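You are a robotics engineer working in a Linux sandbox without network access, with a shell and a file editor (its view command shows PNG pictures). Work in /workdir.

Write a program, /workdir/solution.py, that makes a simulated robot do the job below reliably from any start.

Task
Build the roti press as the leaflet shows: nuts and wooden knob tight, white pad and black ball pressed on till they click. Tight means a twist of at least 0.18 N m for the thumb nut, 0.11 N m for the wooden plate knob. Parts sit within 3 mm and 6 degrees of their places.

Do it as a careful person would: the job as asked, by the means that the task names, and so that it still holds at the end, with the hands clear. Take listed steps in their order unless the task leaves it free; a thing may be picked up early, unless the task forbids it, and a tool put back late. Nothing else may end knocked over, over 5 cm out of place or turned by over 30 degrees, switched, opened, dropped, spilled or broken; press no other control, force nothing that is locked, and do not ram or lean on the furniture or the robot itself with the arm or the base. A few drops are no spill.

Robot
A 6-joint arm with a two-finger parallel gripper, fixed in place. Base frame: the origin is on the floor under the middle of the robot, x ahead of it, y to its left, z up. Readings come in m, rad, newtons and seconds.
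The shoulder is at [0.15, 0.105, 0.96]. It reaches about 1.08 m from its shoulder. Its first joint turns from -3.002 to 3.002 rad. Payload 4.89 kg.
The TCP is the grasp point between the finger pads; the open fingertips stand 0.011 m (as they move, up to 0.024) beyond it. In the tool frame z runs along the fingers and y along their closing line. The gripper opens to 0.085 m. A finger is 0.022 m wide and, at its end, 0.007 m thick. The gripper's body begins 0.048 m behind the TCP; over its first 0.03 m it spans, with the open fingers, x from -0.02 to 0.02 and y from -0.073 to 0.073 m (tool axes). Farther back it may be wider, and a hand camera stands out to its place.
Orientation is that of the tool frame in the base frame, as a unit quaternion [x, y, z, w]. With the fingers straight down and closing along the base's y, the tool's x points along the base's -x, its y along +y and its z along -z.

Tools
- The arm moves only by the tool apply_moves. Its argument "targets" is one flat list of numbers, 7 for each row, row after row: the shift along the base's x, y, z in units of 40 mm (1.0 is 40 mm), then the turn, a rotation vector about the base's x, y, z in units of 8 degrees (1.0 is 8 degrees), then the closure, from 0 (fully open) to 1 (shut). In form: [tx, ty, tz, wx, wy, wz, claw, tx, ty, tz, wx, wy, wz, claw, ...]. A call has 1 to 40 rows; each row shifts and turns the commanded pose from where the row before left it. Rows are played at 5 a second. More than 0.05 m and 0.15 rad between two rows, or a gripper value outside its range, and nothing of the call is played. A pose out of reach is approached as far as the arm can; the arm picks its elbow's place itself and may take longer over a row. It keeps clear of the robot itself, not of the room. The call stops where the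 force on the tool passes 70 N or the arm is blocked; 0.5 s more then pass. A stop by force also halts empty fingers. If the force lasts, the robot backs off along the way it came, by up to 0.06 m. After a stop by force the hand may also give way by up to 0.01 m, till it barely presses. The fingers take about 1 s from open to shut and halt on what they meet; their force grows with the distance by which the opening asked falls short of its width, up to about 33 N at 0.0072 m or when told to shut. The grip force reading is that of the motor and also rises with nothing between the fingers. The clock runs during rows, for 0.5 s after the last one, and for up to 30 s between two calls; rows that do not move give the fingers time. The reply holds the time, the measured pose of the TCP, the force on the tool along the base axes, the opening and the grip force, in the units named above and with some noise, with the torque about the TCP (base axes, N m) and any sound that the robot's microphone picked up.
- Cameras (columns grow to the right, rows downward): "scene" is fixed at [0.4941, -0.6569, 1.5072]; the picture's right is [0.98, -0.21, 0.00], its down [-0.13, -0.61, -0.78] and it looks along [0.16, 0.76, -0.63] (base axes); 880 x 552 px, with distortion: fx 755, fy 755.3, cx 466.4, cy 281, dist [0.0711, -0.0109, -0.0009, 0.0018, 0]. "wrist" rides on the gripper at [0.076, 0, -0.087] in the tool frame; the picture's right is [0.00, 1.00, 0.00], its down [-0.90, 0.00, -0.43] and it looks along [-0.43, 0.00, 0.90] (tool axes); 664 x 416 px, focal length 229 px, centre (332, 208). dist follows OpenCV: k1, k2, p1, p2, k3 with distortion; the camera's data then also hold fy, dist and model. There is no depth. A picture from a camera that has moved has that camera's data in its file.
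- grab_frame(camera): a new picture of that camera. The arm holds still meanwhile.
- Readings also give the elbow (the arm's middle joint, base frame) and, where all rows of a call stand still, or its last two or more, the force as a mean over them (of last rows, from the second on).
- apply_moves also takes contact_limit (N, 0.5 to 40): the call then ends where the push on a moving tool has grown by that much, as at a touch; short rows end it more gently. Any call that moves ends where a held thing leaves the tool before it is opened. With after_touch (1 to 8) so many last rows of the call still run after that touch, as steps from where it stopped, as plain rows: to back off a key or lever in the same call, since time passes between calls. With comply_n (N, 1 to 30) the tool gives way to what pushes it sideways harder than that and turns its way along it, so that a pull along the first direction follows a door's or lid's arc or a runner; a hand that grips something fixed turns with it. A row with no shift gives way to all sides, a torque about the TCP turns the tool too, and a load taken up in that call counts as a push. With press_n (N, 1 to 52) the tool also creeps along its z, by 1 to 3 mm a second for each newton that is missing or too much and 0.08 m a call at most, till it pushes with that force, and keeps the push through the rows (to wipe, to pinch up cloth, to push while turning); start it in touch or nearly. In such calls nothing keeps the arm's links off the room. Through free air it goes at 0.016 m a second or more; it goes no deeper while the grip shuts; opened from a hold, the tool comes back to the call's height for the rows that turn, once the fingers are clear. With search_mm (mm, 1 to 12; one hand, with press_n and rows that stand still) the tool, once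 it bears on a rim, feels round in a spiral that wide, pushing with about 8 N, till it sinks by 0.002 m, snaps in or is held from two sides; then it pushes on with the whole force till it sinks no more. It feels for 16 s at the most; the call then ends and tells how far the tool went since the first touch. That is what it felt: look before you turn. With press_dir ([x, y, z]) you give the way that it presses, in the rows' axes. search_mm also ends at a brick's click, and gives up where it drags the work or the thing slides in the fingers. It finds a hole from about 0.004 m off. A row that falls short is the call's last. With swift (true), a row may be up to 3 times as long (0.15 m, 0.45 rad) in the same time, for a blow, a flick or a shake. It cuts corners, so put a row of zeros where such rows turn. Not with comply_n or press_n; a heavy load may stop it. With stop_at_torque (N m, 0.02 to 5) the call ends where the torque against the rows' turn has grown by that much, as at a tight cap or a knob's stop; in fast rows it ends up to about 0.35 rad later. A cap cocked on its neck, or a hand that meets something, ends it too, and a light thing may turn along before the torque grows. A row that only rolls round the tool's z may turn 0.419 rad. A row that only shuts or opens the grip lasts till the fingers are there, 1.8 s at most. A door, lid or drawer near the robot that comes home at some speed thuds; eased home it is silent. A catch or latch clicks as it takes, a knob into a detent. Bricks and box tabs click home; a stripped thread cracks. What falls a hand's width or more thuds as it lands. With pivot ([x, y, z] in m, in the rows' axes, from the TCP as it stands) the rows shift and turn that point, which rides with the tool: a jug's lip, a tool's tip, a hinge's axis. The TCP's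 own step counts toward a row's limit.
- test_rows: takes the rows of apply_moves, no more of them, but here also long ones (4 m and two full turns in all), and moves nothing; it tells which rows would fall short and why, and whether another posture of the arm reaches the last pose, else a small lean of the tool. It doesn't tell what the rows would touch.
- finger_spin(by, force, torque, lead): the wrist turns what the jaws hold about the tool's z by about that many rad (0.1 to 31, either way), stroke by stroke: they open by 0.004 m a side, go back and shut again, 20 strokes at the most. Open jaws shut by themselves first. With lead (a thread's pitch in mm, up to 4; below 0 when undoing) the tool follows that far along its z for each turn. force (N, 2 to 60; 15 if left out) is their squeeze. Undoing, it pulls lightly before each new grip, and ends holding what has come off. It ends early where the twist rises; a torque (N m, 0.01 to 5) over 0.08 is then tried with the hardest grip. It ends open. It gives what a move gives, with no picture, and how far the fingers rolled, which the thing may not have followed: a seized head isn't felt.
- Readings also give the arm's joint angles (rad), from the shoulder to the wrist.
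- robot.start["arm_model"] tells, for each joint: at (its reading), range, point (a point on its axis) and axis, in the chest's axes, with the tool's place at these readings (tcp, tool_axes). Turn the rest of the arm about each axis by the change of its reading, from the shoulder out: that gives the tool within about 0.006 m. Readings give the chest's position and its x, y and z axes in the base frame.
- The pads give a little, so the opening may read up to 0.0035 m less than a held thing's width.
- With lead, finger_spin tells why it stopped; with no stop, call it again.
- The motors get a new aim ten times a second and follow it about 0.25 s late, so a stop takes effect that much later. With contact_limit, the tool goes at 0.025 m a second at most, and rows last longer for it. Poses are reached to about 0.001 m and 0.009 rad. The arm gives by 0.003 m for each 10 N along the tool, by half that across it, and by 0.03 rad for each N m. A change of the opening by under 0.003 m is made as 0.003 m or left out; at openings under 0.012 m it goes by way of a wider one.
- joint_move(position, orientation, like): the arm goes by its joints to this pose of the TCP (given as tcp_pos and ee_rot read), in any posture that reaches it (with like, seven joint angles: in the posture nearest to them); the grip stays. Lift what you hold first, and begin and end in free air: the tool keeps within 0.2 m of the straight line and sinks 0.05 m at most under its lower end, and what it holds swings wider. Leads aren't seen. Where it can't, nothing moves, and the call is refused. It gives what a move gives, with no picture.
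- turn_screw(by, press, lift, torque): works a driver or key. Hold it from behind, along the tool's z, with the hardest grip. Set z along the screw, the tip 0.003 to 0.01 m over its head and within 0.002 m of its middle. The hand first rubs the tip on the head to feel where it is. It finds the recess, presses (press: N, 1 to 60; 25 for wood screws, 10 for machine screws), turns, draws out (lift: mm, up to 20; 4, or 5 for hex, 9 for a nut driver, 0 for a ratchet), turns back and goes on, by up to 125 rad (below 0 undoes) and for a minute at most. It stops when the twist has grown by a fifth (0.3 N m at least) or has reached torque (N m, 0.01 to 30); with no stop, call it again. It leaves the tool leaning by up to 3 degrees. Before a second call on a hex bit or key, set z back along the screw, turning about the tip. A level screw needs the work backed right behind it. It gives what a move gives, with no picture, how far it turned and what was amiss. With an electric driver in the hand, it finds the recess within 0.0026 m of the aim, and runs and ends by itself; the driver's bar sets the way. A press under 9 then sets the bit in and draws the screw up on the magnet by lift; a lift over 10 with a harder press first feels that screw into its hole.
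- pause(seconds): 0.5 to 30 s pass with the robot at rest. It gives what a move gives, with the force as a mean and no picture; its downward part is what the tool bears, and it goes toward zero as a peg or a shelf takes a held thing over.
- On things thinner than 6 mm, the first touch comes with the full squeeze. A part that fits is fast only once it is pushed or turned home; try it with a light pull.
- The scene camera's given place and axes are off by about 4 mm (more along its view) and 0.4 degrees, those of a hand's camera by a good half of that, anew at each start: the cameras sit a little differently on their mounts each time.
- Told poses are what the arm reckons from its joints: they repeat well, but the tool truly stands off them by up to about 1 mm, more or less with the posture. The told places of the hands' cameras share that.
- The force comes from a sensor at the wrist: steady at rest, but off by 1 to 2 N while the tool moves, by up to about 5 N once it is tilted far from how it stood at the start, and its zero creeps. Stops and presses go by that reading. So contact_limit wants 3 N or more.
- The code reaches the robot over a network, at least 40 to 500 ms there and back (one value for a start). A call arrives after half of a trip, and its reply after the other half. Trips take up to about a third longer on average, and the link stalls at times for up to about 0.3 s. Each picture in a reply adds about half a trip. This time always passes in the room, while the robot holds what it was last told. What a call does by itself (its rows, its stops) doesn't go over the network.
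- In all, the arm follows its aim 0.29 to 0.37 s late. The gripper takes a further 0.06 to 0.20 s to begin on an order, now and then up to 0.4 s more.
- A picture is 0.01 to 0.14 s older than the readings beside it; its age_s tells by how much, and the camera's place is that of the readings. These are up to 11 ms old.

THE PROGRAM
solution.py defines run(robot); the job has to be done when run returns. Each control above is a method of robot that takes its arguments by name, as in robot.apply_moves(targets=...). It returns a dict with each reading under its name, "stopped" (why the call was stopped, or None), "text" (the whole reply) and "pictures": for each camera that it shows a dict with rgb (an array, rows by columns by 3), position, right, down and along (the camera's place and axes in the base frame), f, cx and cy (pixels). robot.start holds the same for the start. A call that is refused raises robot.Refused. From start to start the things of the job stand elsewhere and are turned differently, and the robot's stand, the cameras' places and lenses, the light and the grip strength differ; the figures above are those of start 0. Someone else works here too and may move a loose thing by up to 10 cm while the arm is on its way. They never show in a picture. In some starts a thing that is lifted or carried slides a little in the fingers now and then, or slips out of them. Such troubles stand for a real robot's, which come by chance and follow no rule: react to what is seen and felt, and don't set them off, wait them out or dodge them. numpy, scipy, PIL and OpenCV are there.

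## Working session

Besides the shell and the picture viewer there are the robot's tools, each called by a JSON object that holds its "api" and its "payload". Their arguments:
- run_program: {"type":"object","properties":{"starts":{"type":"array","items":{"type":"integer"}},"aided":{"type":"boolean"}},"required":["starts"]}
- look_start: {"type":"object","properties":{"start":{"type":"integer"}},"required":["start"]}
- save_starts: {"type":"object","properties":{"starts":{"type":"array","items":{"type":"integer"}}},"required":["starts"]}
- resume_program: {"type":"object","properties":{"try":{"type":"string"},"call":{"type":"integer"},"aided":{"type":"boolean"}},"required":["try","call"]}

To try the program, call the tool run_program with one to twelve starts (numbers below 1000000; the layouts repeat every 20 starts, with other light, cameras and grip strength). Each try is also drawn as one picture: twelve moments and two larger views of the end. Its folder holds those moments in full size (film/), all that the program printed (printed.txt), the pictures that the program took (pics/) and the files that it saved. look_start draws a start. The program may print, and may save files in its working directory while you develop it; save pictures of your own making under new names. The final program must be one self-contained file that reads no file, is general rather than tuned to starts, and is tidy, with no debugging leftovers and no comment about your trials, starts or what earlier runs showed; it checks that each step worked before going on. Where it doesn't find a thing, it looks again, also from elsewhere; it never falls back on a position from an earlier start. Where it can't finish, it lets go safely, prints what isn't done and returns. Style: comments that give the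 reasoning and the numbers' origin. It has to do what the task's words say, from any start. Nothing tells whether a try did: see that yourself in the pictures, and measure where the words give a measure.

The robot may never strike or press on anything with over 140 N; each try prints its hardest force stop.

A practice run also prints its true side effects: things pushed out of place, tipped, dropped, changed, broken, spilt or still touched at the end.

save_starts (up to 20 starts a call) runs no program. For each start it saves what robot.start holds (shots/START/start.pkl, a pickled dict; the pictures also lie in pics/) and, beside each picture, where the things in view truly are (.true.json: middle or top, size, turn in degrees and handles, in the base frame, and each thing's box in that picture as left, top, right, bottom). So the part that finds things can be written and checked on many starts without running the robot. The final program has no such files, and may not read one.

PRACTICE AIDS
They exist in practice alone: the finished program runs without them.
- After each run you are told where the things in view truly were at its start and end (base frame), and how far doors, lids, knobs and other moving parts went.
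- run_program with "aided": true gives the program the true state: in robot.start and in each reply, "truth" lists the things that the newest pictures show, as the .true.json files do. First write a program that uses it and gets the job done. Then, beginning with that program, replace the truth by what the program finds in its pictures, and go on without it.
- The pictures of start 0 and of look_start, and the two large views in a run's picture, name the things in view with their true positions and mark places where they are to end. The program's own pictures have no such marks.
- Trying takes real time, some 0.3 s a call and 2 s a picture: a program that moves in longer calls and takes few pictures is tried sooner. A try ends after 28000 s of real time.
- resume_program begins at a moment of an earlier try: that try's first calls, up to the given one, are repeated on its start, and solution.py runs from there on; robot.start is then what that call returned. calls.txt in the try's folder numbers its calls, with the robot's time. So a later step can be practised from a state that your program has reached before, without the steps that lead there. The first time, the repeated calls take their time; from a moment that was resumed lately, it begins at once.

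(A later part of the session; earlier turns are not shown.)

```bash
cd /workdir && cat src/30_view.py src/40_bench.py
```

```text
# ---------------------------------------------------------------- pictures

class View:
    """One picture with its camera.  'mount' corrects the told place of the camera."""

    def __init__(self, picture, mount=None, opening=None):
        axes = np.array([picture[k] for k in ("right", "down", "along")], float).T
        self.told = pose(picture["position"], Rotation.from_matrix(axes).as_rotvec())
        self.set_mount(np.eye(4) if mount is None else mount)
        self.focal = np.array([picture["f"], picture.get("fy", picture["f"])], float)
        # The told centre counts from the picture's corner, array indices from the first pixel's middle.
        self.centre = np.array([picture["cx"], picture["cy"]], float) - 0.5
        self.dist = np.array(picture.get("dist", np.zeros(5)), float)
        self.rgb = np.asarray(picture["rgb"])
        self.smooth = cv2.GaussianBlur(self.rgb.astype(np.float32), (0, 0), 0.6)
        self.stroke_maps = {}
        self.slope = [cv2.Scharr(self.smooth, -1, dx, 1 - dx) / 32 for dx in (1, 0)]
        self.opening = opening
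        self.clear = np.zeros(self.rgb.shape[:2], bool)
        self.clear[3:-3, 3:-3] = True
        if opening is not None:
            self.tool = self.told @ inverse(CAMERA_ON_TOOL)
            self.clear &= ~self.outline(fingers_in_view(round(opening / MM)), self.tool, grow=2)

    def set_mount(self, mount):
        self.pose = self.told @ mount
        self.eye = self.pose[:3, 3]

    def project(self, points, camera=None):
        camera = self.pose if camera is None else camera
        local = (np.asarray(points, float) - camera[:3, 3]) @ camera[:3, :3]
        depth = np.maximum(local[..., 2], 5 * MM)
        x, y = local[..., 0] / depth, local[..., 1] / depth
        if self.dist.any():
            k1, k2, p1, p2, k3 = self.dist
            r2 = np.minimum(x * x + y * y, 3.0)   # the lens formula folds back far outside the picture
            scale = 1 + r2 * (k1 + r2 * (k2 + r2 * k3))
            x, y = (x * scale + 2 * p1 * x * y + p2 * (r2 + 2 * x * x),
                    y * scale + 2 * p2 * x * y + p1 * (r2 + 2 * y * y))
        return np.stack([x, y], -1) * self.focal + self.centre

    def on_level(self, pixels, height):
        """Where the rays through these pixels meet a level plane."""
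        xy = (np.asarray(pixels, float).reshape(-1, 1, 2) - self.centre) / self.focal
        xy = cv2.undistortPoints(xy, np.eye(3), self.dist).reshape(-1, 2)
        rays = np.c_[xy, np.ones(len(xy))] @ self.pose[:3, :3].T
        return self.eye + rays * ((height - self.eye[2]) / np.minimum(rays[:, 2], -0.02))[:, None]

    def pixel_size(self, point):
        return np.linalg.norm(point - self.eye) / self.focal[0]

    def pick(self, image, pixels):
        """The image's values at the nearest pixels; off the picture, those of its border."""
        at = np.rint(pixels).astype(int)
        return image[at[..., 1].clip(0, image.shape[0] - 1), at[..., 0].clip(0, image.shape[1] - 1)]

    def outline(self, shape, T, grow=0):
        """The pixels that a shape covers."""
        mask = np.zeros(self.rgb.shape[:2], np.uint8)
        for corners in shape.corners:
            hull = cv2.convexHull((self.project(apply(T, corners)).clip(-3e4, 3e4) * 8).astype(np.int32))
            cv2.fillConvexPoly(mask, hull, 1, shift=3)
        if grow:
            mask = cv2.dilate(mask, np.ones((2 * grow + 1, 2 * grow + 1), np.uint8))
        return mask > 0

    def edges(self, shape, T, others=(), masked=True):
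        """A shape's edge points in sight: in its own axes, as pixels, and the way across each edge."""
        own, along = shape.edges(apply(inverse(T), self.eye))
        points = apply(T, own)
        pixels = self.project(points)
        keep = self.pick(self.clear, pixels) if masked else np.ones(len(own), bool)
        for other, place in others:
            back = inverse(place)
            keep &= ~other.hides(apply(back, self.eye), apply(back, points))
        step = self.project(apply(T, own + 0.1 * MM * along)) - pixels
        return own[keep], pixels[keep], unit(step[keep, ::-1] * [1, -1])

    @cached_property
    def tints(self):
        """Logarithms of brightness, red over green and blue over green: a colour cast only adds to them."""
        logs = np.log(cv2.GaussianBlur(self.smooth, (0, 0), 0.7) + 8)
        return np.dstack([logs.mean(-1), logs[..., 0] - logs[..., 1], logs[..., 2] - logs[..., 1]])

    def strokes(self, slack):
        """Eight maps, one for each way across: is there such an edge within 'slack' pixels (0..255)?"""
        if slack not in self.stroke_maps:
            light = self.smooth.mean(-1) + 20
            change = [np.linalg.norm(self.slope[0] * float(np.cos(a)) + self.slope[1] * float(np.sin(a)), axis=-1)
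                      for a in np.arange(8) * np.pi / 8]
            maps = [np.clip(((change[k] - change[k - 4]) / light - 0.015) / 0.06, 0, 1) * self.clear for k in range(8)]
            block = np.ones((2 * slack + 1, 2 * slack + 1), np.uint8)
            self.stroke_maps[slack] = np.array([cv2.GaussianBlur(cv2.dilate((m * 255).astype(np.uint8), block),
                                                                 (0, 0), 0.8 * slack) for m in maps])
        return self.stroke_maps[slack]

    def rating(self, points):
        """How well points can be seen here: near and from above is best; 0 where they are out of sight."""
        towards = self.eye - points
        return self.pick(self.clear, self.project(points)) * towards[..., 2] / np.sum(towards ** 2, -1)

    def contrast(self, pixels, across):
        """How sharply the colour changes across an edge there, as a share of the brightness per pixel."""
        def sample(image):
            flat_map = pixels.reshape(len(pixels), -1, 2).astype(np.float32)
            found = cv2.remap(image, flat_map, None, cv2.INTER_CUBIC, borderMode=cv2.BORDER_REPLICATE)
            return found.reshape(pixels.shape[:-1] + (3,))

        change = sample(self.slope[0]) * across[..., :1] + sample(self.slope[1]) * across[..., 1:]
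        return np.linalg.norm(change, axis=-1), sample(self.smooth).mean(-1)

    def match(self, pixels, across, reach):
        """For each edge point: how far across it the picture's edge lies (px), and a weight 0..1."""
        steps = np.arange(-reach - 0.5, reach + 0.6, 0.5)
        change, light = self.contrast(pixels[:, None] + steps[:, None] * across[:, None], across[:, None])
        before, here, after = change[:, :-2], change[:, 1:-1], change[:, 2:]
        peaks = np.where((here > before) & (here >= after), here, 0)
        best = (peaks * np.exp(-0.5 * (steps[1:-1] / reach) ** 2)).argmax(1)
        before, here, after, peak = (a[np.arange(len(best)), best] for a in (before, here, after, peaks))
        offset = steps[best + 1] + 0.25 * (after - before) / np.maximum(2 * here - before - after, 1e-6)
        # Grain and wood pattern stay under about 3 % a pixel; the parts' edges reach 10 % and more.
        share = peak / (light[np.arange(len(best)), best + 1] + 20)
        return np.where(peak > 0, offset, 0), np.clip((share - 0.025) / 0.08, 0, 1)


def adjust(scene, spreads, reaches=(3, 2, 1.5, 1.5), masked=True):
    """Finds the numbers x for which the shapes' edges fall on those in the pictures.

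    scene(x) lists (view, camera pose, shape, pose, hiding things); 'spreads' are the sizes that
    the numbers are expected to have.  Returns x and the share of the edges that were found.
    """
    spreads = np.asarray(spreads, float)
    x, support = np.zeros(len(spreads)), 0.0
    for reach in reaches:
        matches = []
        for view, camera, shape, T, others in scene(x):
            view.pose, view.eye = camera, camera[:3, 3]
            own, pixels, across = view.edges(shape, T, others, masked)
            offset, weight = view.match(pixels, across, reach) if len(own) else np.zeros((2, 0))
            matches.append((own, pixels + offset[:, None] * across, across, weight))
        weight = np.concatenate([m[3] for m in matches] + [[]])
        if len(weight) < 8:
            return x, 0.0

        def misses(x):
            return np.concatenate([np.sum((view.project(apply(T, own), camera) - seen) * across, 1)
                                   for (view, camera, _, T, _), (own, seen, across, _) in zip(scene(x), matches)])

        miss = misses(x)
        slopes = np.array([(misses(x + d) - miss) / 1e-3 for d in np.diag(spreads) * 1e-3]).T
        step = np.zeros(len(x))
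        for _ in range(4):
            # Neighbouring points err alike, so each counts as if it were good to 1 px only.
            trust = weight / (1 + ((miss + slopes @ step) / (0.3 * reach)) ** 2)
            step = -np.linalg.solve(slopes.T @ (slopes * trust[:, None]) + np.eye(len(x)),
                                    slopes.T @ (trust * miss) + x / spreads)
        x = x + step * spreads
        support = np.mean(np.minimum(2 * weight, 1) * (np.abs(miss + slopes @ step) < 0.9))
    return x, support


def refine(views, shape, T, spreads, others=(), reaches=(4, 3, 2, 1.5, 1.5)):
    """A better pose for a shape, and its support.  The spreads are mm along and degrees about its own axes."""
    spreads = np.array(spreads) * [MM, MM, MM, DEG, DEG, DEG]
    free = np.eye(6)[spreads > 0]

    def moved(x):
        return T @ pose(x @ free[:, :3], x @ free[:, 3:])

    x, support = adjust(lambda x: [(v, v.pose, shape, moved(x), others) for v in views], free @ spreads, reaches)
    return moved(x), support


def scan(views, shape, poses, half, step, slack=1):
    """Slides each of the poses over a level square; returns the one with most edges in the pictures."""
    shifts = grid(half, step).reshape(-1, 3)
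    best_score, best = 0.0, poses[0]
    for T in poses:
        hits, count = np.zeros(len(shifts)), 20   # a few points alone prove nothing
        for view in views:
            own, _, across = view.edges(shape, T)
            some = slice(None, None, len(own) // 60 + 1)
            ways = np.rint(np.arctan2(across[some, 1], across[some, 0]) / (np.pi / 8)).astype(int) % 8
            maps = view.strokes(slack)
            at = np.rint(view.project(apply(T, own[some])[:, None] + shifts)).astype(int)
            hits += maps[ways[:, None], at[..., 1].clip(0, maps.shape[1] - 1),
                         at[..., 0].clip(0, maps.shape[2] - 1)].sum(0) / 255
            count += len(ways)
        if hits.max() / count > best_score:
            best_score, best = hits.max() / count, shifted(T, shifts[hits.argmax()])
    return best_score, best


def best_views(views, point, count=3):
    rated = sorted(((view.rating(point), k) for k, view in enumerate(views)), reverse=True)
    return [views[k] for rating, k in rated[:count] if rating > 0]


def yaws(at, period, step):
    """Upright poses at a point, through one period; a round thing needs only one."""
    return [flat(at, yaw) for yaw in np.arange(0, period + 1e-9, step)]


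# ---------------------------------------------------------------- what stands on the table

class Thing:
    def __init__(self, shape, T, kind=None):
        self.shape, self.T, self.kind = shape, T, kind
        self.regrasped = False

    @property
    def middle(self):
        return apply(self.T, self.shape.middle)


def gap_between(shape, T, other, place, enough=0.03):
    """The gap between two shapes, below 0 where they overlap; 'enough' if it is at least that."""
    gaps = [enough]
    for a, b, into in ((shape, other, inverse(place) @ T), (other, shape, inverse(T) @ place)):
        points = apply(into, a.points)
        points = points[np.all(np.abs(points - b.middle) < b.size / 2 + enough, 1)]
        if len(points):
            gaps.append(b.distance(points).min())
    return min(gaps)


class Bench:
    """The table and the things on it, as found in pictures."""

    CELL = 4 * MM

    def __init__(self):
        self.level = None     # height of the table top
        self.white = None     # tint of the base's disc
        self.area = None      # the table top's outline
        self.base = None
        self.leaflets, self.trays, self.loose, self.fitted = [], [], [], []

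    def things(self):
        return [self.base] + self.leaflets + self.trays + self.loose + self.fitted

    def floor(self, point):
        """The height of the tray's floor or of the table under a point."""
        for tray in self.trays:
            if np.all(np.abs(apply(inverse(tray.T), point))[:2] < tray.shape.size[:2] / 2):
                return self.level + TRAY_FLOOR * MM
        return self.level

    def inside(self, point):
        """How far a point is from the table's edge; below 0 beyond it."""
        return cv2.pointPolygonTest(self.area, (float(point[0]), float(point[1])), True)

    def move_base(self, T):
        for part in self.fitted:
            part.T = T @ inverse(self.base.T) @ part.T
        self.base.T = T

    def gap(self, shape, T, things):
        """The least gap between a shape and some things, up to 0.03 m."""
        points = apply(T, shape.points[::4])
        near = [thing for thing in things if np.linalg.norm(points - thing.middle, axis=1).min()
                < np.linalg.norm(thing.shape.size) / 2 + 0.04]
        return min([gap_between(shape, T, thing.shape, thing.T) for thing in near], default=0.03)

    # ---- colours

    def shows(self, tint, tints):
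        return np.sum(((tints - self.white - tint[0]) / tint[1]) ** 2, -1) < 1

    def tints_from_above(self, views, points):
        """The tints at points, each from the view that sees it best."""
        ratings = np.array([view.rating(points) for view in views])
        tints = np.full(points.shape, -9.0)
        for k, view in enumerate(views):
            best = (ratings.argmax(0) == k) & (ratings[k] > 0)
            tints[best] = view.pick(view.tints, view.project(points[best]))
        return tints

    def filled(self, views, kind, T):
        """The share of a part's outline that has its colour."""
        inner = [view.tints[view.outline(kind.shape, T) & view.clear] for view in views]
        return np.mean(np.r_[self.shows(kind.tint, np.vstack(inner)), False])

    # ---- the big things

    @staticmethod
    def discs(views, tiles, count):
        """The likeliest places of a 150 mm disc, such as both plates have; the tiles are 0.12 m wide."""
        found, places = [], []
        for at in tiles:
            seeing = best_views(views, at)
            score, T = scan(seeing, DISC_SHAPE, [flat(at)], 0.06, 6 * MM, 3)
            if score > 0.3:
                # Print has edges everywhere; a plate has few within its rim.
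                within = seeing[0].project(apply(T, circle(50, 0, 60) * MM))
                found.append((score - seeing[0].pick(seeing[0].strokes(3).max(0), within).mean() / 400, T[:3, 3]))
        for _, at in sorted(found, key=lambda f: -f[0]):
            places += [at] * all(apart(at, place) > 0.02 for place in places)
        return places[:count]

    def find_base(self, views, around, levels, half):
        """The pose of the base, or None."""
        tiles = [[*(around + shift)[:2], level + 0.043] for level in levels
                 for shift in grid(half, 0.12).reshape(-1, 3)]
        found = []
        for at in self.discs(views, np.array(tiles), 5):
            seeing = best_views(views, at)
            _, T = scan(seeing, BASE_SHAPE, yaws(at - 0.043 * UP, 2 * np.pi, 3 * DEG), 12 * MM, 4 * MM, 2)
            # The board looks the same both ways round; only the studs' heights differ.
            found += [self.fit_mount(seeing, turned(T, turn * UP)) for turn in (0, np.pi)]
        for view in views:
            view.set_mount(np.eye(4))
        _, T, support = max(found, key=lambda f: f[2], default=(None, None, 0))
        return T if support > 0.7 else None

    @staticmethod
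    def fit_mount(views, T):
        """Fits the camera's mount and the base's pose together: (mount, pose, support)."""
        def scene(x):
            return [(view, view.told @ pose(x[:3], x[3:6]), BASE_SHAPE, T @ flat(x[6:9], x[9]), ()) for view in views]

        x, support = adjust(scene, [2.5 * MM] * 3 + [0.25 * DEG] * 3 + [4 * MM] * 3 + [2 * DEG],
                            (8, 6, 4, 3, 2, 2, 1.5, 1.5))
        return pose(x[:3], x[3:6]), T @ flat(x[6:9], x[9]), support

    def calibrate(self, views, T):
        """Takes the table's height and the white from the base; returns the camera's mount and its support."""
        mount, T, support = self.fit_mount(views, T)
        for view in views:
            view.set_mount(mount)
        self.base, self.level = Thing(BASE_SHAPE, T), T[2, 3]
        self.white = np.median(self.tints_from_above(views, apply(T, circle(50, DISC_TOP, 60) * MM)), 0)
        return mount, support

    def find_table(self, views):
        """The table is what has the commonest colour round the base; its outline is convex."""
        points = self.base.T[:3, 3] + grid(1.0, 0.01)
        tints = self.tints_from_above(views, points)
        ring = tints[np.abs(apart(points, self.base.T[:3, 3]) - 0.19) < 0.02]
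        alike = np.sum(((ring[:, None] - ring) / (0.4, 0.045, 0.06)) ** 2, -1) < 1
        colour = np.median(ring[alike[alike.sum(1).argmax()]], 0)
        mask = np.sum(((tints - colour) / (0.6, 0.05, 0.08)) ** 2, -1) < 1
        mask = cv2.morphologyEx(mask.astype(np.uint8), cv2.MORPH_OPEN, np.ones((3, 3), np.uint8))
        _, labels, sizes, _ = cv2.connectedComponentsWithStats(mask)
        patches = (mask > 0) & (sizes[labels, cv2.CC_STAT_AREA] > 40)   # specks on walls and floor are smaller
        own = np.vstack([points[patches], apply(self.base.T, BASE_SHAPE.corners[0])])
        self.area = cv2.convexHull(own[:, :2].astype(np.float32))

    def find_leaflet(self, views):
        """It stands behind the base and faces the robot, more or less."""
        away = np.arctan2(self.base.T[1, 3], self.base.T[0, 3])
        at = self.base.T[:3, 3] + 0.25 * heading(away)
        found = []
        for shift in grid(0.18, 0.18).reshape(-1, 3):
            poses = [flat(at + shift, away + turn) for turn in np.arange(-60, 61, 3) * DEG]
            found.append(scan(best_views(views, at + shift, 4), LEAFLET_SHAPE, poses, 0.09, 9 * MM, 3))
        T = max(found, key=lambda f: f[0])[1]
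        T, support = refine(best_views(views, T[:3, 3], 5), LEAFLET_SHAPE, T, (9, 9, 0, 0, 0, 3), reaches=(9, 6, 4, 3, 2))
        self.leaflets = [Thing(LEAFLET_SHAPE, T)] if support > 0.25 else []
        return support

    def mask_leaflet(self, view):
        """The leaflet shows the same parts as lie on the table; it is blanked out."""
        for leaflet in self.leaflets:
            if np.all((apply(leaflet.T, leaflet.shape.corners[0]) - view.eye) @ view.pose[:3, 2] > 0.02):
                view.clear &= ~view.outline(leaflet.shape, leaflet.T)
        return view

    def find_trays(self, views):
        """One lies under the small parts, one under the plate and the lever."""
        self.trays = []
        for long in (False, True):
            parts = [part.middle for part in self.loose if (part.kind in (PLATE, LEVER)) == long]
            if parts:
                at = np.r_[np.median(parts, 0)[:2], self.level]
                seeing = best_views(views, at, 4)
                _, T = scan(seeing, TRAY_SHAPE, yaws(at, np.pi, 3 * DEG), 0.12, 6 * MM, 3)
                _, T = scan(seeing, TRAY_SHAPE, [turned(T, t * DEG * UP) for t in range(-3, 4)], 0.01, 1.5 * MM)
                T, support = refine(seeing, TRAY_SHAPE, T, (2, 2, 0, 0, 0, 1), reaches=(2, 1.5, 1.5))
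                if support > 0.3:
                    self.trays.append(Thing(TRAY_SHAPE, T))
                    self.trays[-1].score = support

    # ---- the parts

    def judge(self, views, kind, T, spreads=(3, 3, 3, 0, 0, 6), reaches=(3, 2, 1.5)):
        """A part's refined pose, and how well edges and colour bear it out (0..1)."""
        spreads = np.array(spreads) * [1, 1, 1, 1, 1, kind.period > 0]
        T, support = refine(views, kind.shape, T, spreads, reaches=reaches)
        return T, support * min(1, self.filled(views, kind, T) / 0.6) if views else 0.0

    def candidates(self, views, kind, points, tints):
        """Places where there may be an upright part of this kind, as (score, pose)."""
        height = self.level + TRAY_FLOOR * MM / 2
        coloured = self.shows(kind.tint, tints).astype(np.float32)
        every = {PLATE: 30, LEVER: 18}.get(kind, 7)   # cells to a tile: 120, 72 or 28 mm
        shares = cv2.blur(coloured, (every, every))[::every, ::every]
        tiles = points[::every, ::every][shares > (0.08 if kind is LEVER else 0.12)] * [1, 1, 0] + height * UP
        if kind is PLATE:
            discs = self.discs(views, tiles + PLATE_H * MM * UP, 3)
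            return [scan(best_views(views, at), kind.shape, yaws(at - PLATE_H * MM * UP, kind.period, 3 * DEG),
                         6 * MM, 3 * MM) for at in discs]
        if kind is LEVER:
            found, red = [], points[coloured > 0]
            for at in tiles:
                # The red bar gives the direction but for a half turn.
                along = np.linalg.eigh(np.cov(red[apart(red, at) < 0.07, :2].T))[1][:, 1]
                turns = np.arctan2(along[1], along[0]) + np.r_[-8:9:2, 172:189:2] * DEG
                found.append(scan(best_views(views, at), kind.shape, [flat(at, t) for t in turns], 0.04, 4 * MM, 2))
            return found
        return [scan(best_views(views, at), kind.shape, yaws(at, kind.period, 10 * DEG), 0.016, 2 * MM) for at in tiles]

    def find_parts(self, views, wanted, around, half):
        """Adds to the loose parts up to wanted[kind] more, from a square about a point."""
        points = grid(half, self.CELL) + [*around[:2], self.level + 0.015]
        tints = self.tints_from_above(views, points)
        outline = np.zeros(points.shape[:2], np.uint8)
        cv2.fillConvexPoly(outline, np.rint((self.area - points[0, 0, :2]) / self.CELL).astype(np.int32), 1)
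        tints[outline == 0] = -9
        for thing in [self.base] + self.leaflets + self.loose:
            tints[thing.shape.distance(apply(inverse(thing.T), points)) < 4 * MM] = -9
        found = []
        for kind in (kind for kind in KINDS if wanted.get(kind)):
            rough = sorted(self.candidates(views, kind, points, tints), key=lambda f: -f[0])
            tried = []
            for score, T in rough:
                if score > 0.2 and len(tried) < 2 * wanted[kind] + 4 and all(apart(T[:3, 3], t) > 8 * MM for t in tried):
                    tried.append(T[:3, 3])
                    found.append((*self.judge(best_views(views, T[:3, 3]), kind, T), kind))
        wanted = dict(wanted)
        for T, score, kind in sorted(found, key=lambda f: -f[1]):
            free = all(gap_between(kind.shape, T, t.shape, t.T) > -3 * MM
                       for t in [self.base] + self.leaflets + self.loose)
            if score > 0.35 and wanted[kind] and free and abs(T[2, 3] - self.level - 3 * MM) < 9 * MM:
                wanted[kind] -= 1
                self.loose.append(Thing(kind.shape, T, kind))
                self.loose[-1].score = score
        return found
```

```bash
cd /workdir && cat src/50_arm.py src/55_plan.py
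```

```text
# ---------------------------------------------------------------- the arm

def pointing(at, facing, lean=0.0):
    """A tool pose with the fingers down, the camera looking along 'facing', the tips leant that way."""
    return pose(at, Rotation.from_euler("ZY", (facing, np.pi - lean)).as_rotvec())


def facing_of(tool):
    return np.arctan2(-tool[0, 1], tool[1, 1])


class Arm:
    """Moves, grips and pictures, all in the frame of the hand camera's told places."""

    SHOULDER = np.array([0.06, 0.0, 0.96])     # from the arm's model: on the first joint's axis
    UPPER, FORE = 0.425, 0.392                 # the two long links
    SIDE, WRIST, HAND = 0.1333, 0.0997, 0.242  # offset of the wrist beside the arm, its link, wrist to TCP
    THICK = 0.05                               # radius of forearm and wrist
    ROLL = 173 * DEG                           # the last joint ends at 175 degrees

    def __init__(self, robot):
        self.robot = robot
        self.claw = 0.0
        self.mount = np.eye(4)
        self.offset = np.zeros(3)
        self.clicks = 0
        self.note(robot.start)

    def note(self, reply):
        self.reply = reply
        self.told = pose(reply["tcp_pos"], Rotation.from_quat(reply["ee_rot"]).as_rotvec())
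        self.opening = reply["gripper_width"]
        self.clicks += any(line.startswith("heard") and ("snap" in line or "click" in line)
                           for line in reply.get("text", "").splitlines())
        return reply

    @property
    def tool(self):
        return shifted(self.told, self.offset)

    @property
    def span(self):
        """The widest that the fingers will stand in the next move."""
        return max(self.opening, 0.085 * (1 - self.claw))

    # ---- where it can go

    def outward(self, point):
        return np.arctan2(point[1] - self.SHOULDER[1], point[0] - self.SHOULDER[0])

    def posture(self, tool):
        """For a tool pose: the first joint, the last joint, and the wrist's bends from the hand back."""
        centre = tool[:3, 3] - self.HAND * tool[:3, 2]
        swing = self.outward(centre) - np.arcsin(min(1, self.SIDE / apart(centre, self.SHOULDER)))
        left = heading(swing + np.pi / 2)
        link = unit(np.cross(left, tool[:3, 2]))
        roll = np.arctan2(np.cross(link, tool[:3, 0]) @ tool[:3, 2], link @ tool[:3, 0])
        return swing, roll, [centre, centre + self.WRIST * link, centre + self.WRIST * link - self.SIDE * left]

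    def stretch(self, tool):
        """By how much a pose is too far away; the last 4 mm are left out, as the elbow locks there."""
        return np.linalg.norm(self.posture(tool)[2][-1] - self.SHOULDER) - (self.UPPER + self.FORE - 4 * MM)

    def reaches(self, tool):
        return abs(self.posture(tool)[1]) < self.ROLL and -0.66 < self.stretch(tool) < 0

    def within_reach(self, tool):
        """The pose, drawn towards the robot as far as need be."""
        for _ in range(5):
            if self.stretch(tool) > 0:
                tool = shifted(tool, -(self.stretch(tool) + MM) * heading(self.outward(tool[:3, 3])))
        return tool

    def spine(self, tool):
        """Points along the middle of wrist and forearm."""
        centre, bend, wrist = self.posture(tool)[2]
        span = np.linalg.norm(wrist - self.SHOULDER)
        along = unit(wrist - self.SHOULDER)
        foot = (self.UPPER ** 2 - self.FORE ** 2 + span ** 2) / (2 * span)
        elbow = self.SHOULDER + foot * along + np.sqrt(max(self.UPPER ** 2 - foot ** 2, 0)) * unit(UP - along[2] * along)
        chain = [centre + 0.08 * tool[:3, 2], centre, bend, wrist, elbow]
        return np.vstack([np.linspace(a, b, count) for a, b, count in zip(chain, chain[1:], (3, 4, 5, 12))])

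    def path(self, here, there, step):
        """Poses, one for each row, that turn the way round that the last joint allows."""
        (swing0, roll0, _), (swing1, roll1, _) = self.posture(here), self.posture(there)
        spin = (roll1 - swing1) - (roll0 - swing0)
        rest = turn_between(here @ flat(0, spin), there)
        shift = (there - here)[:3, 3]
        count = int(max(np.linalg.norm(shift) / step, (abs(spin) + np.linalg.norm(rest)) / 0.145)) + 1
        return [shifted(turned(here @ flat(0, share * spin), share * rest), share * shift)
                for share in np.arange(1, count + 1) / count]

    # ---- what it does

    def row(self, shift=(0, 0, 0), turn=(0, 0, 0)):
        return np.r_[np.array(shift) / 0.04, np.array(turn) / (8 * DEG), self.claw]

    def still(self, count):
        return [self.row()] * count

    def play(self, rows, **options):
        """Plays rows, 40 to a call; returns why they were stopped, or None."""
        for first in range(0, len(rows), 40):
            targets = [float(v) for row in rows[first:first + 40] for v in row]
            if self.note(self.robot.apply_moves(targets=targets, **options))["stopped"]:
                return self.reply["stopped"]
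        return None

    def move(self, *stations, step=0.04, rest=3, **options):
        """The arm follows 0.35 s late: a still row keeps each corner, three let it come to rest."""
        rows, here = [], self.tool
        for there in stations:
            rows += self.still(1 if rows else 0)
            for T in self.path(here, there, step):
                rows.append(self.row((T - here)[:3, 3], turn_between(here, T)))
                here = T
        return self.play(rows + self.still(rest), **options)

    def settle(self, target, tries=3):
        """The joints stick within about 0.7 mm of their aim, so the aim is nudged by what is missing."""
        tips = (0, 0, 0.03)
        for _ in range(tries):
            if apart(apply(target, tips), apply(self.tool, tips)) > 0.5 * MM:
                self.move(target, rest=1)

    def aim_fingers(self, opening):
        self.claw = float(np.clip(1 - opening / 0.085, 0, 1))

    def grip(self, opening, rest=0):
        self.aim_fingers(opening)
        self.play(self.still(1 + rest))

    def roll(self, angle):
        """Rows that turn the hand about its own axis; such rows may be 0.419 rad long."""
        count = int(abs(angle) / 0.41) + 1
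        return [self.row(turn=self.told[:3, 2] * angle / count)] * count

    def look(self):
        view = View(self.robot.grab_frame(camera="wrist")["pictures"]["wrist"], self.mount, self.opening)
        self.offset = (view.tool - self.told)[:3, 3]
        return view


# ---------------------------------------------------------------- choosing grasps, spots and ways

class Seat:
    """Where a part belongs (mm), on the base or on the part of kind 'on', and how far it slides to get there."""

    def __init__(self, kind, at, slide, on=None, torque=None, clicks=False):
        self.kind, self.at, self.slide, self.on = kind, np.array(at) * MM, slide * MM, on
        self.torque, self.clicks = torque, clicks


def leaflet_steps():
    """The leaflet's steps 2 to 11.  The torques are 1.4 times what counts as tight."""
    def pair(kind, x, z, slide, **more):
        return [Seat(kind, (x, y, z), slide, **more) for y in (BLOCK_Y, -BLOCK_Y)]

    def bearing(end, block, height, axle):
        top = BOARD_TOP + height
        return (pair(block, end * AXLE_X, BOARD_TOP, height + CAP_H + STICKS_OUT) + [axle]
                + pair(CAP, end * AXLE_X, top, CAP_H + STICKS_OUT)
                + pair(NUT, end * (AXLE_X + HOLE_X), top + CAP_H, STICKS_OUT, torque=0.25))

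    return (bearing(-1, LOW, LOW_H, Seat(PLATE, (0, 0, DISC_TOP - 0.5), 8))
            + [Seat(KNOB, (0, KNOB_Y, PLATE_H), STICKS_OUT, on=PLATE, torque=0.16),
               Seat(PAD, (0, 0, PLATE_H), STICKS_OUT, on=PLATE, clicks=True)]
            + bearing(1, TALL, TALL_H, Seat(LEVER, (0, 0, DISC_TOP + PLATE_H + PAD_H), 8))
            + [Seat(BALL, (BALL_X, 0, LEVER_H), STICKS_OUT, on=LEVER, clicks=True)])


class Grasp:
    """'hold' is the held part's pose in the tool's axes; 'above' takes the fingertips clear of its top.

    The closing fingers turn the part by 'skew'.
    """

    CLEAR = 0.012

    def __init__(self, hold, skew, width, opening, depth, cost):
        self.hold, self.skew, self.width, self.opening, self.cost = hold, skew, width, opening, cost
        self.above = depth + self.CLEAR
        self.seen, self.support = hold, 1.0   # how the hand camera saw the part as the fingers shut

    def tool(self, T):
        return T @ inverse(self.hold)

    def onto(self, T):
        """The tool pose for taking the part from a pose."""
        return self.tool(turned(T, self.skew * UP))


class Planner:
    TIGHT, ROOMY = 1.5 * MM, 6 * MM   # gaps beside the fingers: the least (things are known to 1 mm), and ample

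    def __init__(self, arm, bench):
        self.arm, self.bench = arm, bench
        self.failed = []   # tool poses at which the fingers met something unforeseen

    def room(self, tool, opening, things, held=None):
        """The least gap round hand, forearm and a held (shape, hold); the table is known well and counts 4 mm lower."""
        bodies = [(hand_shape(round(opening / MM)), tool)] + ([(held[0], tool @ held[1])] if held else [])
        spine = self.arm.spine(tool)
        gaps = [spine[:, 2].min() - Arm.THICK - self.bench.level]
        for shape, T in bodies:
            gaps += [apply(T, shape.points)[:, 2].min() - self.bench.level + 4 * MM, self.bench.gap(shape, T, things)]
        for thing in things:
            if gaps[0] < 0.14 or thing in self.bench.leaflets:   # all else is lower than that
                gaps.append(thing.shape.distance(apply(inverse(thing.T), spine)).min() - Arm.THICK)
        return min(gaps)

    def shaft(self, tool, above, opening, things):
        """The least room on the way straight down to a pose; -1 if the arm does not reach."""
        if not (self.arm.reaches(tool) and self.arm.reaches(raised(tool, above))):
            return -1.0
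        gap = 1.0
        for height in np.linspace(0, above, 3):
            if gap > 0:
                gap = min(gap, self.room(raised(tool, height), opening, things))
        return gap

    def others(self, part):
        return [thing for thing in self.bench.things() if thing is not part]

    # ---- grasps

    def grasps(self, kind, T, leans=(0,), skews=(0,), asides=(0,), lifts=(0,)):
        """Grasps of an upright part, cheapest first.

        The plain grasp costs least.  It may be varied: the hand leant and skewed (degrees), the fingers
        set aside along their width, and lifted for a shallower hold (mm).
        """
        found = []
        top = apply(T, kind.shape.points)[:, 2].max()
        turns = np.arange(0, 2 * np.pi - 0.01, np.pi if kind.period else 15 * DEG)
        for (rank, (at, axis, width, beyond)), turn, lean, skew, aside, lift in product(
                enumerate(kind.grips), turns, leans, skews if kind.period == np.pi else (0,), asides, lifts):
            facing = np.arctan2(T[1, axis], T[0, axis]) - np.pi / 2 + turn + skew * DEG
            tips = apply(T, at) + (lift * MM - beyond) * UP
            tool = pointing(tips, facing, lean * DEG) @ pose((aside * MM, 0, -finger_reach(width)))
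            # A leaning finger's lower corner has to stay 2.5 mm off the floor.
            lowest = apply(tool, [(x, 0, finger_reach(width)) for x in (-0.01, 0.01)])[:, 2].min()
            tried = any(apart(tool[:3, 3], old[:3, 3]) < 4 * MM and tool[2, 3] < old[2, 3] + 2 * MM
                        and np.linalg.norm(turn_between(tool, old)) < 0.4 for old in self.failed)
            if lowest > T[2, 3] + 2.5 * MM and not tried and self.arm.reaches(tool):
                cost = (rank + abs(lean) / 10 + abs(skew) / 5 + abs(aside) / 6 + lift / 1.4
                        + (self.arm.posture(tool)[1] / np.pi) ** 2)
                hold, span = inverse(tool) @ turned(T, skew * DEG * UP), width + 0.022 * abs(skew) * DEG
                found += [Grasp(hold, skew * DEG, width, span + spare * MM, top - lowest, cost + more)
                          for spare, more in ((12, 0), (6, 2))]
        return sorted(found, key=lambda grasp: grasp.cost)

    def best(self, options, room_of):
        """The option for which cost and want of room add up least; each mm short of ample counts 1."""
        best, least = None, np.inf
        for option in options:
            if option.cost < least:
                room = room_of(option)
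                if room > self.TIGHT and option.cost + max(0, self.ROOMY - room) / MM < least:
                    best, least = option, option.cost + max(0, self.ROOMY - room) / MM
        return best

    def seat_pose(self, seat):
        carrier = next((part for part in self.bench.fitted if part.kind is seat.on), self.bench.base)
        return carrier, flat(apply(carrier.T, seat.at), yaw_of(carrier.T))

    def seating(self, seat, grasp):
        """How to turn the held part at its seat: (room, turn about the vertical)."""
        T, things = self.seat_pose(seat)[1], self.bench.things()
        found = []
        for turn in np.arange(0, 2 * np.pi - 0.01, seat.kind.period or 30 * DEG):
            tool = grasp.tool(turned(T, turn * UP))
            room = self.shaft(tool, seat.slide + 0.02, grasp.width + 8 * MM, things)
            roll = abs(self.arm.posture(tool)[1])
            found.append((min(room, self.ROOMY) - roll * MM / 2, room, turn))
        return max(found)[1:]

    def direct(self, part, T, seat):
        """An upright grasp of the part at pose T with which it can be seated as well."""
        def room_of(grasp):
            room = self.shaft(grasp.onto(T), grasp.above, grasp.opening, self.others(part))
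            return min(room, self.seating(seat, grasp)[0]) if room > self.TIGHT and part.kind.period else room

        return self.best(self.grasps(part.kind, T, lifts=(0, 3)), room_of)

    def any_grasp(self, part, things=None):
        things = self.others(part) if things is None else things
        grasps = self.grasps(part.kind, part.T, range(-60, 61, 6), (0, 8, -8, 16, -16), (0, 6, -6), (0, 3, 6.5))
        return self.best(grasps, lambda grasp: self.shaft(grasp.onto(part.T), grasp.above, grasp.opening, things))

    def in_the_way(self, part):
        """The loose parts but for which the part could be grasped."""
        grasp = self.any_grasp(part, [t for t in self.others(part) if t not in self.bench.loose])
        return [other for other in self.bench.loose if grasp and other is not part
                and self.shaft(grasp.onto(part.T), grasp.above, grasp.opening, [other]) <= self.TIGHT]

    def free_spot(self, part, grasp, seat=None, away_from=None):
        """A pose near by at which the part can be set down, and from which it can go to its seat."""
        bench, things = self.bench, self.others(part)
        radius = np.linalg.norm(part.shape.size[:2]) / 2
        spots = (bench.base.T[:3, 3] + grid(0.6, 0.025)).reshape(-1, 3)
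        spots = spots[np.abs(apart(spots, Arm.SHOULDER) - 0.59) < 0.25]
        if away_from is not None:
            spots = spots[apart(spots, away_from) > 0.2]
        for thing in things:
            spots = spots[thing.shape.distance(apply(inverse(thing.T), spots + 6 * MM * UP))
                          > part.shape.size[:2].min() / 2 + 0.015]
        here = part.T[:3, 3]
        for spot in spots[np.argsort(apart(spots, here) + 0.3 * apart(spots, bench.base.T[:3, 3]))][:250]:
            if bench.inside(spot) < radius + 0.03:
                continue
            for turn in np.array([0, 45, -45, 90, -90, 135, -135, 180]) * DEG:
                yaw = yaw_of(part.T) + self.arm.outward(spot) - self.arm.outward(here) + turn
                T = flat((*spot[:2], bench.floor(spot)), yaw)
                if (bench.gap(part.shape, T, things) > 0.015
                        and self.shaft(grasp.tool(T), grasp.above, grasp.width + 0.012, things) > self.ROOMY
                        and (seat is None or self.direct(part, T, seat))):
                    return T
        return None

    # ---- ways

    def viewpoint(self, point, facing, height, opening, held):
        """A tool pose with the camera over a point, or as near over it as the arm gets."""
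        outward = self.arm.outward(point)
        for rise in (0, 0.04, 0.1, 0.2):
            for way, lean in [(facing, 0), (facing + 0.3, 0), (facing - 0.3, 0)] + [(outward, a) for a in (0, 0.25, 0.5)]:
                tool = pointing(point + (height + rise) * UP, way, lean) @ pose(-CAMERA_ON_TOOL[:3, 3])
                tool = self.arm.within_reach(tool)
                x, y, depth = apply(inverse(tool @ CAMERA_ON_TOOL), point)
                # The fingers hide the picture's lower half.
                if (abs(x) < 0.6 * depth and -0.7 * depth < y < -0.03 * depth and self.arm.reaches(tool)
                        and self.room(tool, opening, self.bench.things(), held) > 0.012):
                    return tool
        return None

    def route(self, goal, opening, held):
        """Stations to a goal: straight for a short hop, else up, across and down, round or over the leaflet."""
        arm, here, things = self.arm, self.arm.tool, self.bench.things()

        def lifted(tool, clear):
            tips = apply(tool, (0, 0, finger_reach(opening)))[2]
            lowest = min(tips, apply(tool @ held[1], held[0].points)[:, 2].min()) if held else tips
            return arm.within_reach(raised(tool, max(0, self.bench.level + clear - lowest)))

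        def nearer(tool):
            far = apart(tool[:3, 3], Arm.SHOULDER)
            return shifted(tool, -np.clip(far - 0.4, 0, 0.15) * heading(arm.outward(tool[:3, 3])))

        # Loose parts are up to 0.053 m high, the press 0.123 m, the leaflet 0.257 m.  Things may have
        # been moved since they were seen, so a long way keeps above the press wherever it leads.
        short = apart(here[:3, 3], goal[:3, 3]) < 0.1
        options = [[goal], [lifted(here, 0.065), lifted(goal, 0.065), goal]] if short else []
        for clear in (0.135, 0.29):
            up, over = lifted(here, clear), lifted(goal, clear)
            options += [[up, over, goal], [up, nearer(up), nearer(over), over, goal]]
        ends = [min(0.01, self.room(tool, opening, things, held) - 2 * MM) for tool in (here, goal)]
        best, most = None, -8 * MM
        for stations in options:
            needs = [min(ends)] if len(stations) == 1 else [ends[0]] + [0.01] * (len(stations) - 2) + [ends[1]]
            spare = min(min(self.room(tool, opening, things, held) - need, 3 * MM - arm.stretch(tool))
                        for a, b, need in zip([here] + stations, stations, needs) for tool in arm.path(a, b, 0.02))
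            if spare > most:
                best, most = stations, spare
            if spare >= 0:
                break
        return best and [b for a, b in zip([here] + best, best) if not np.allclose(a, b, atol=1e-4) or b is goal]
```

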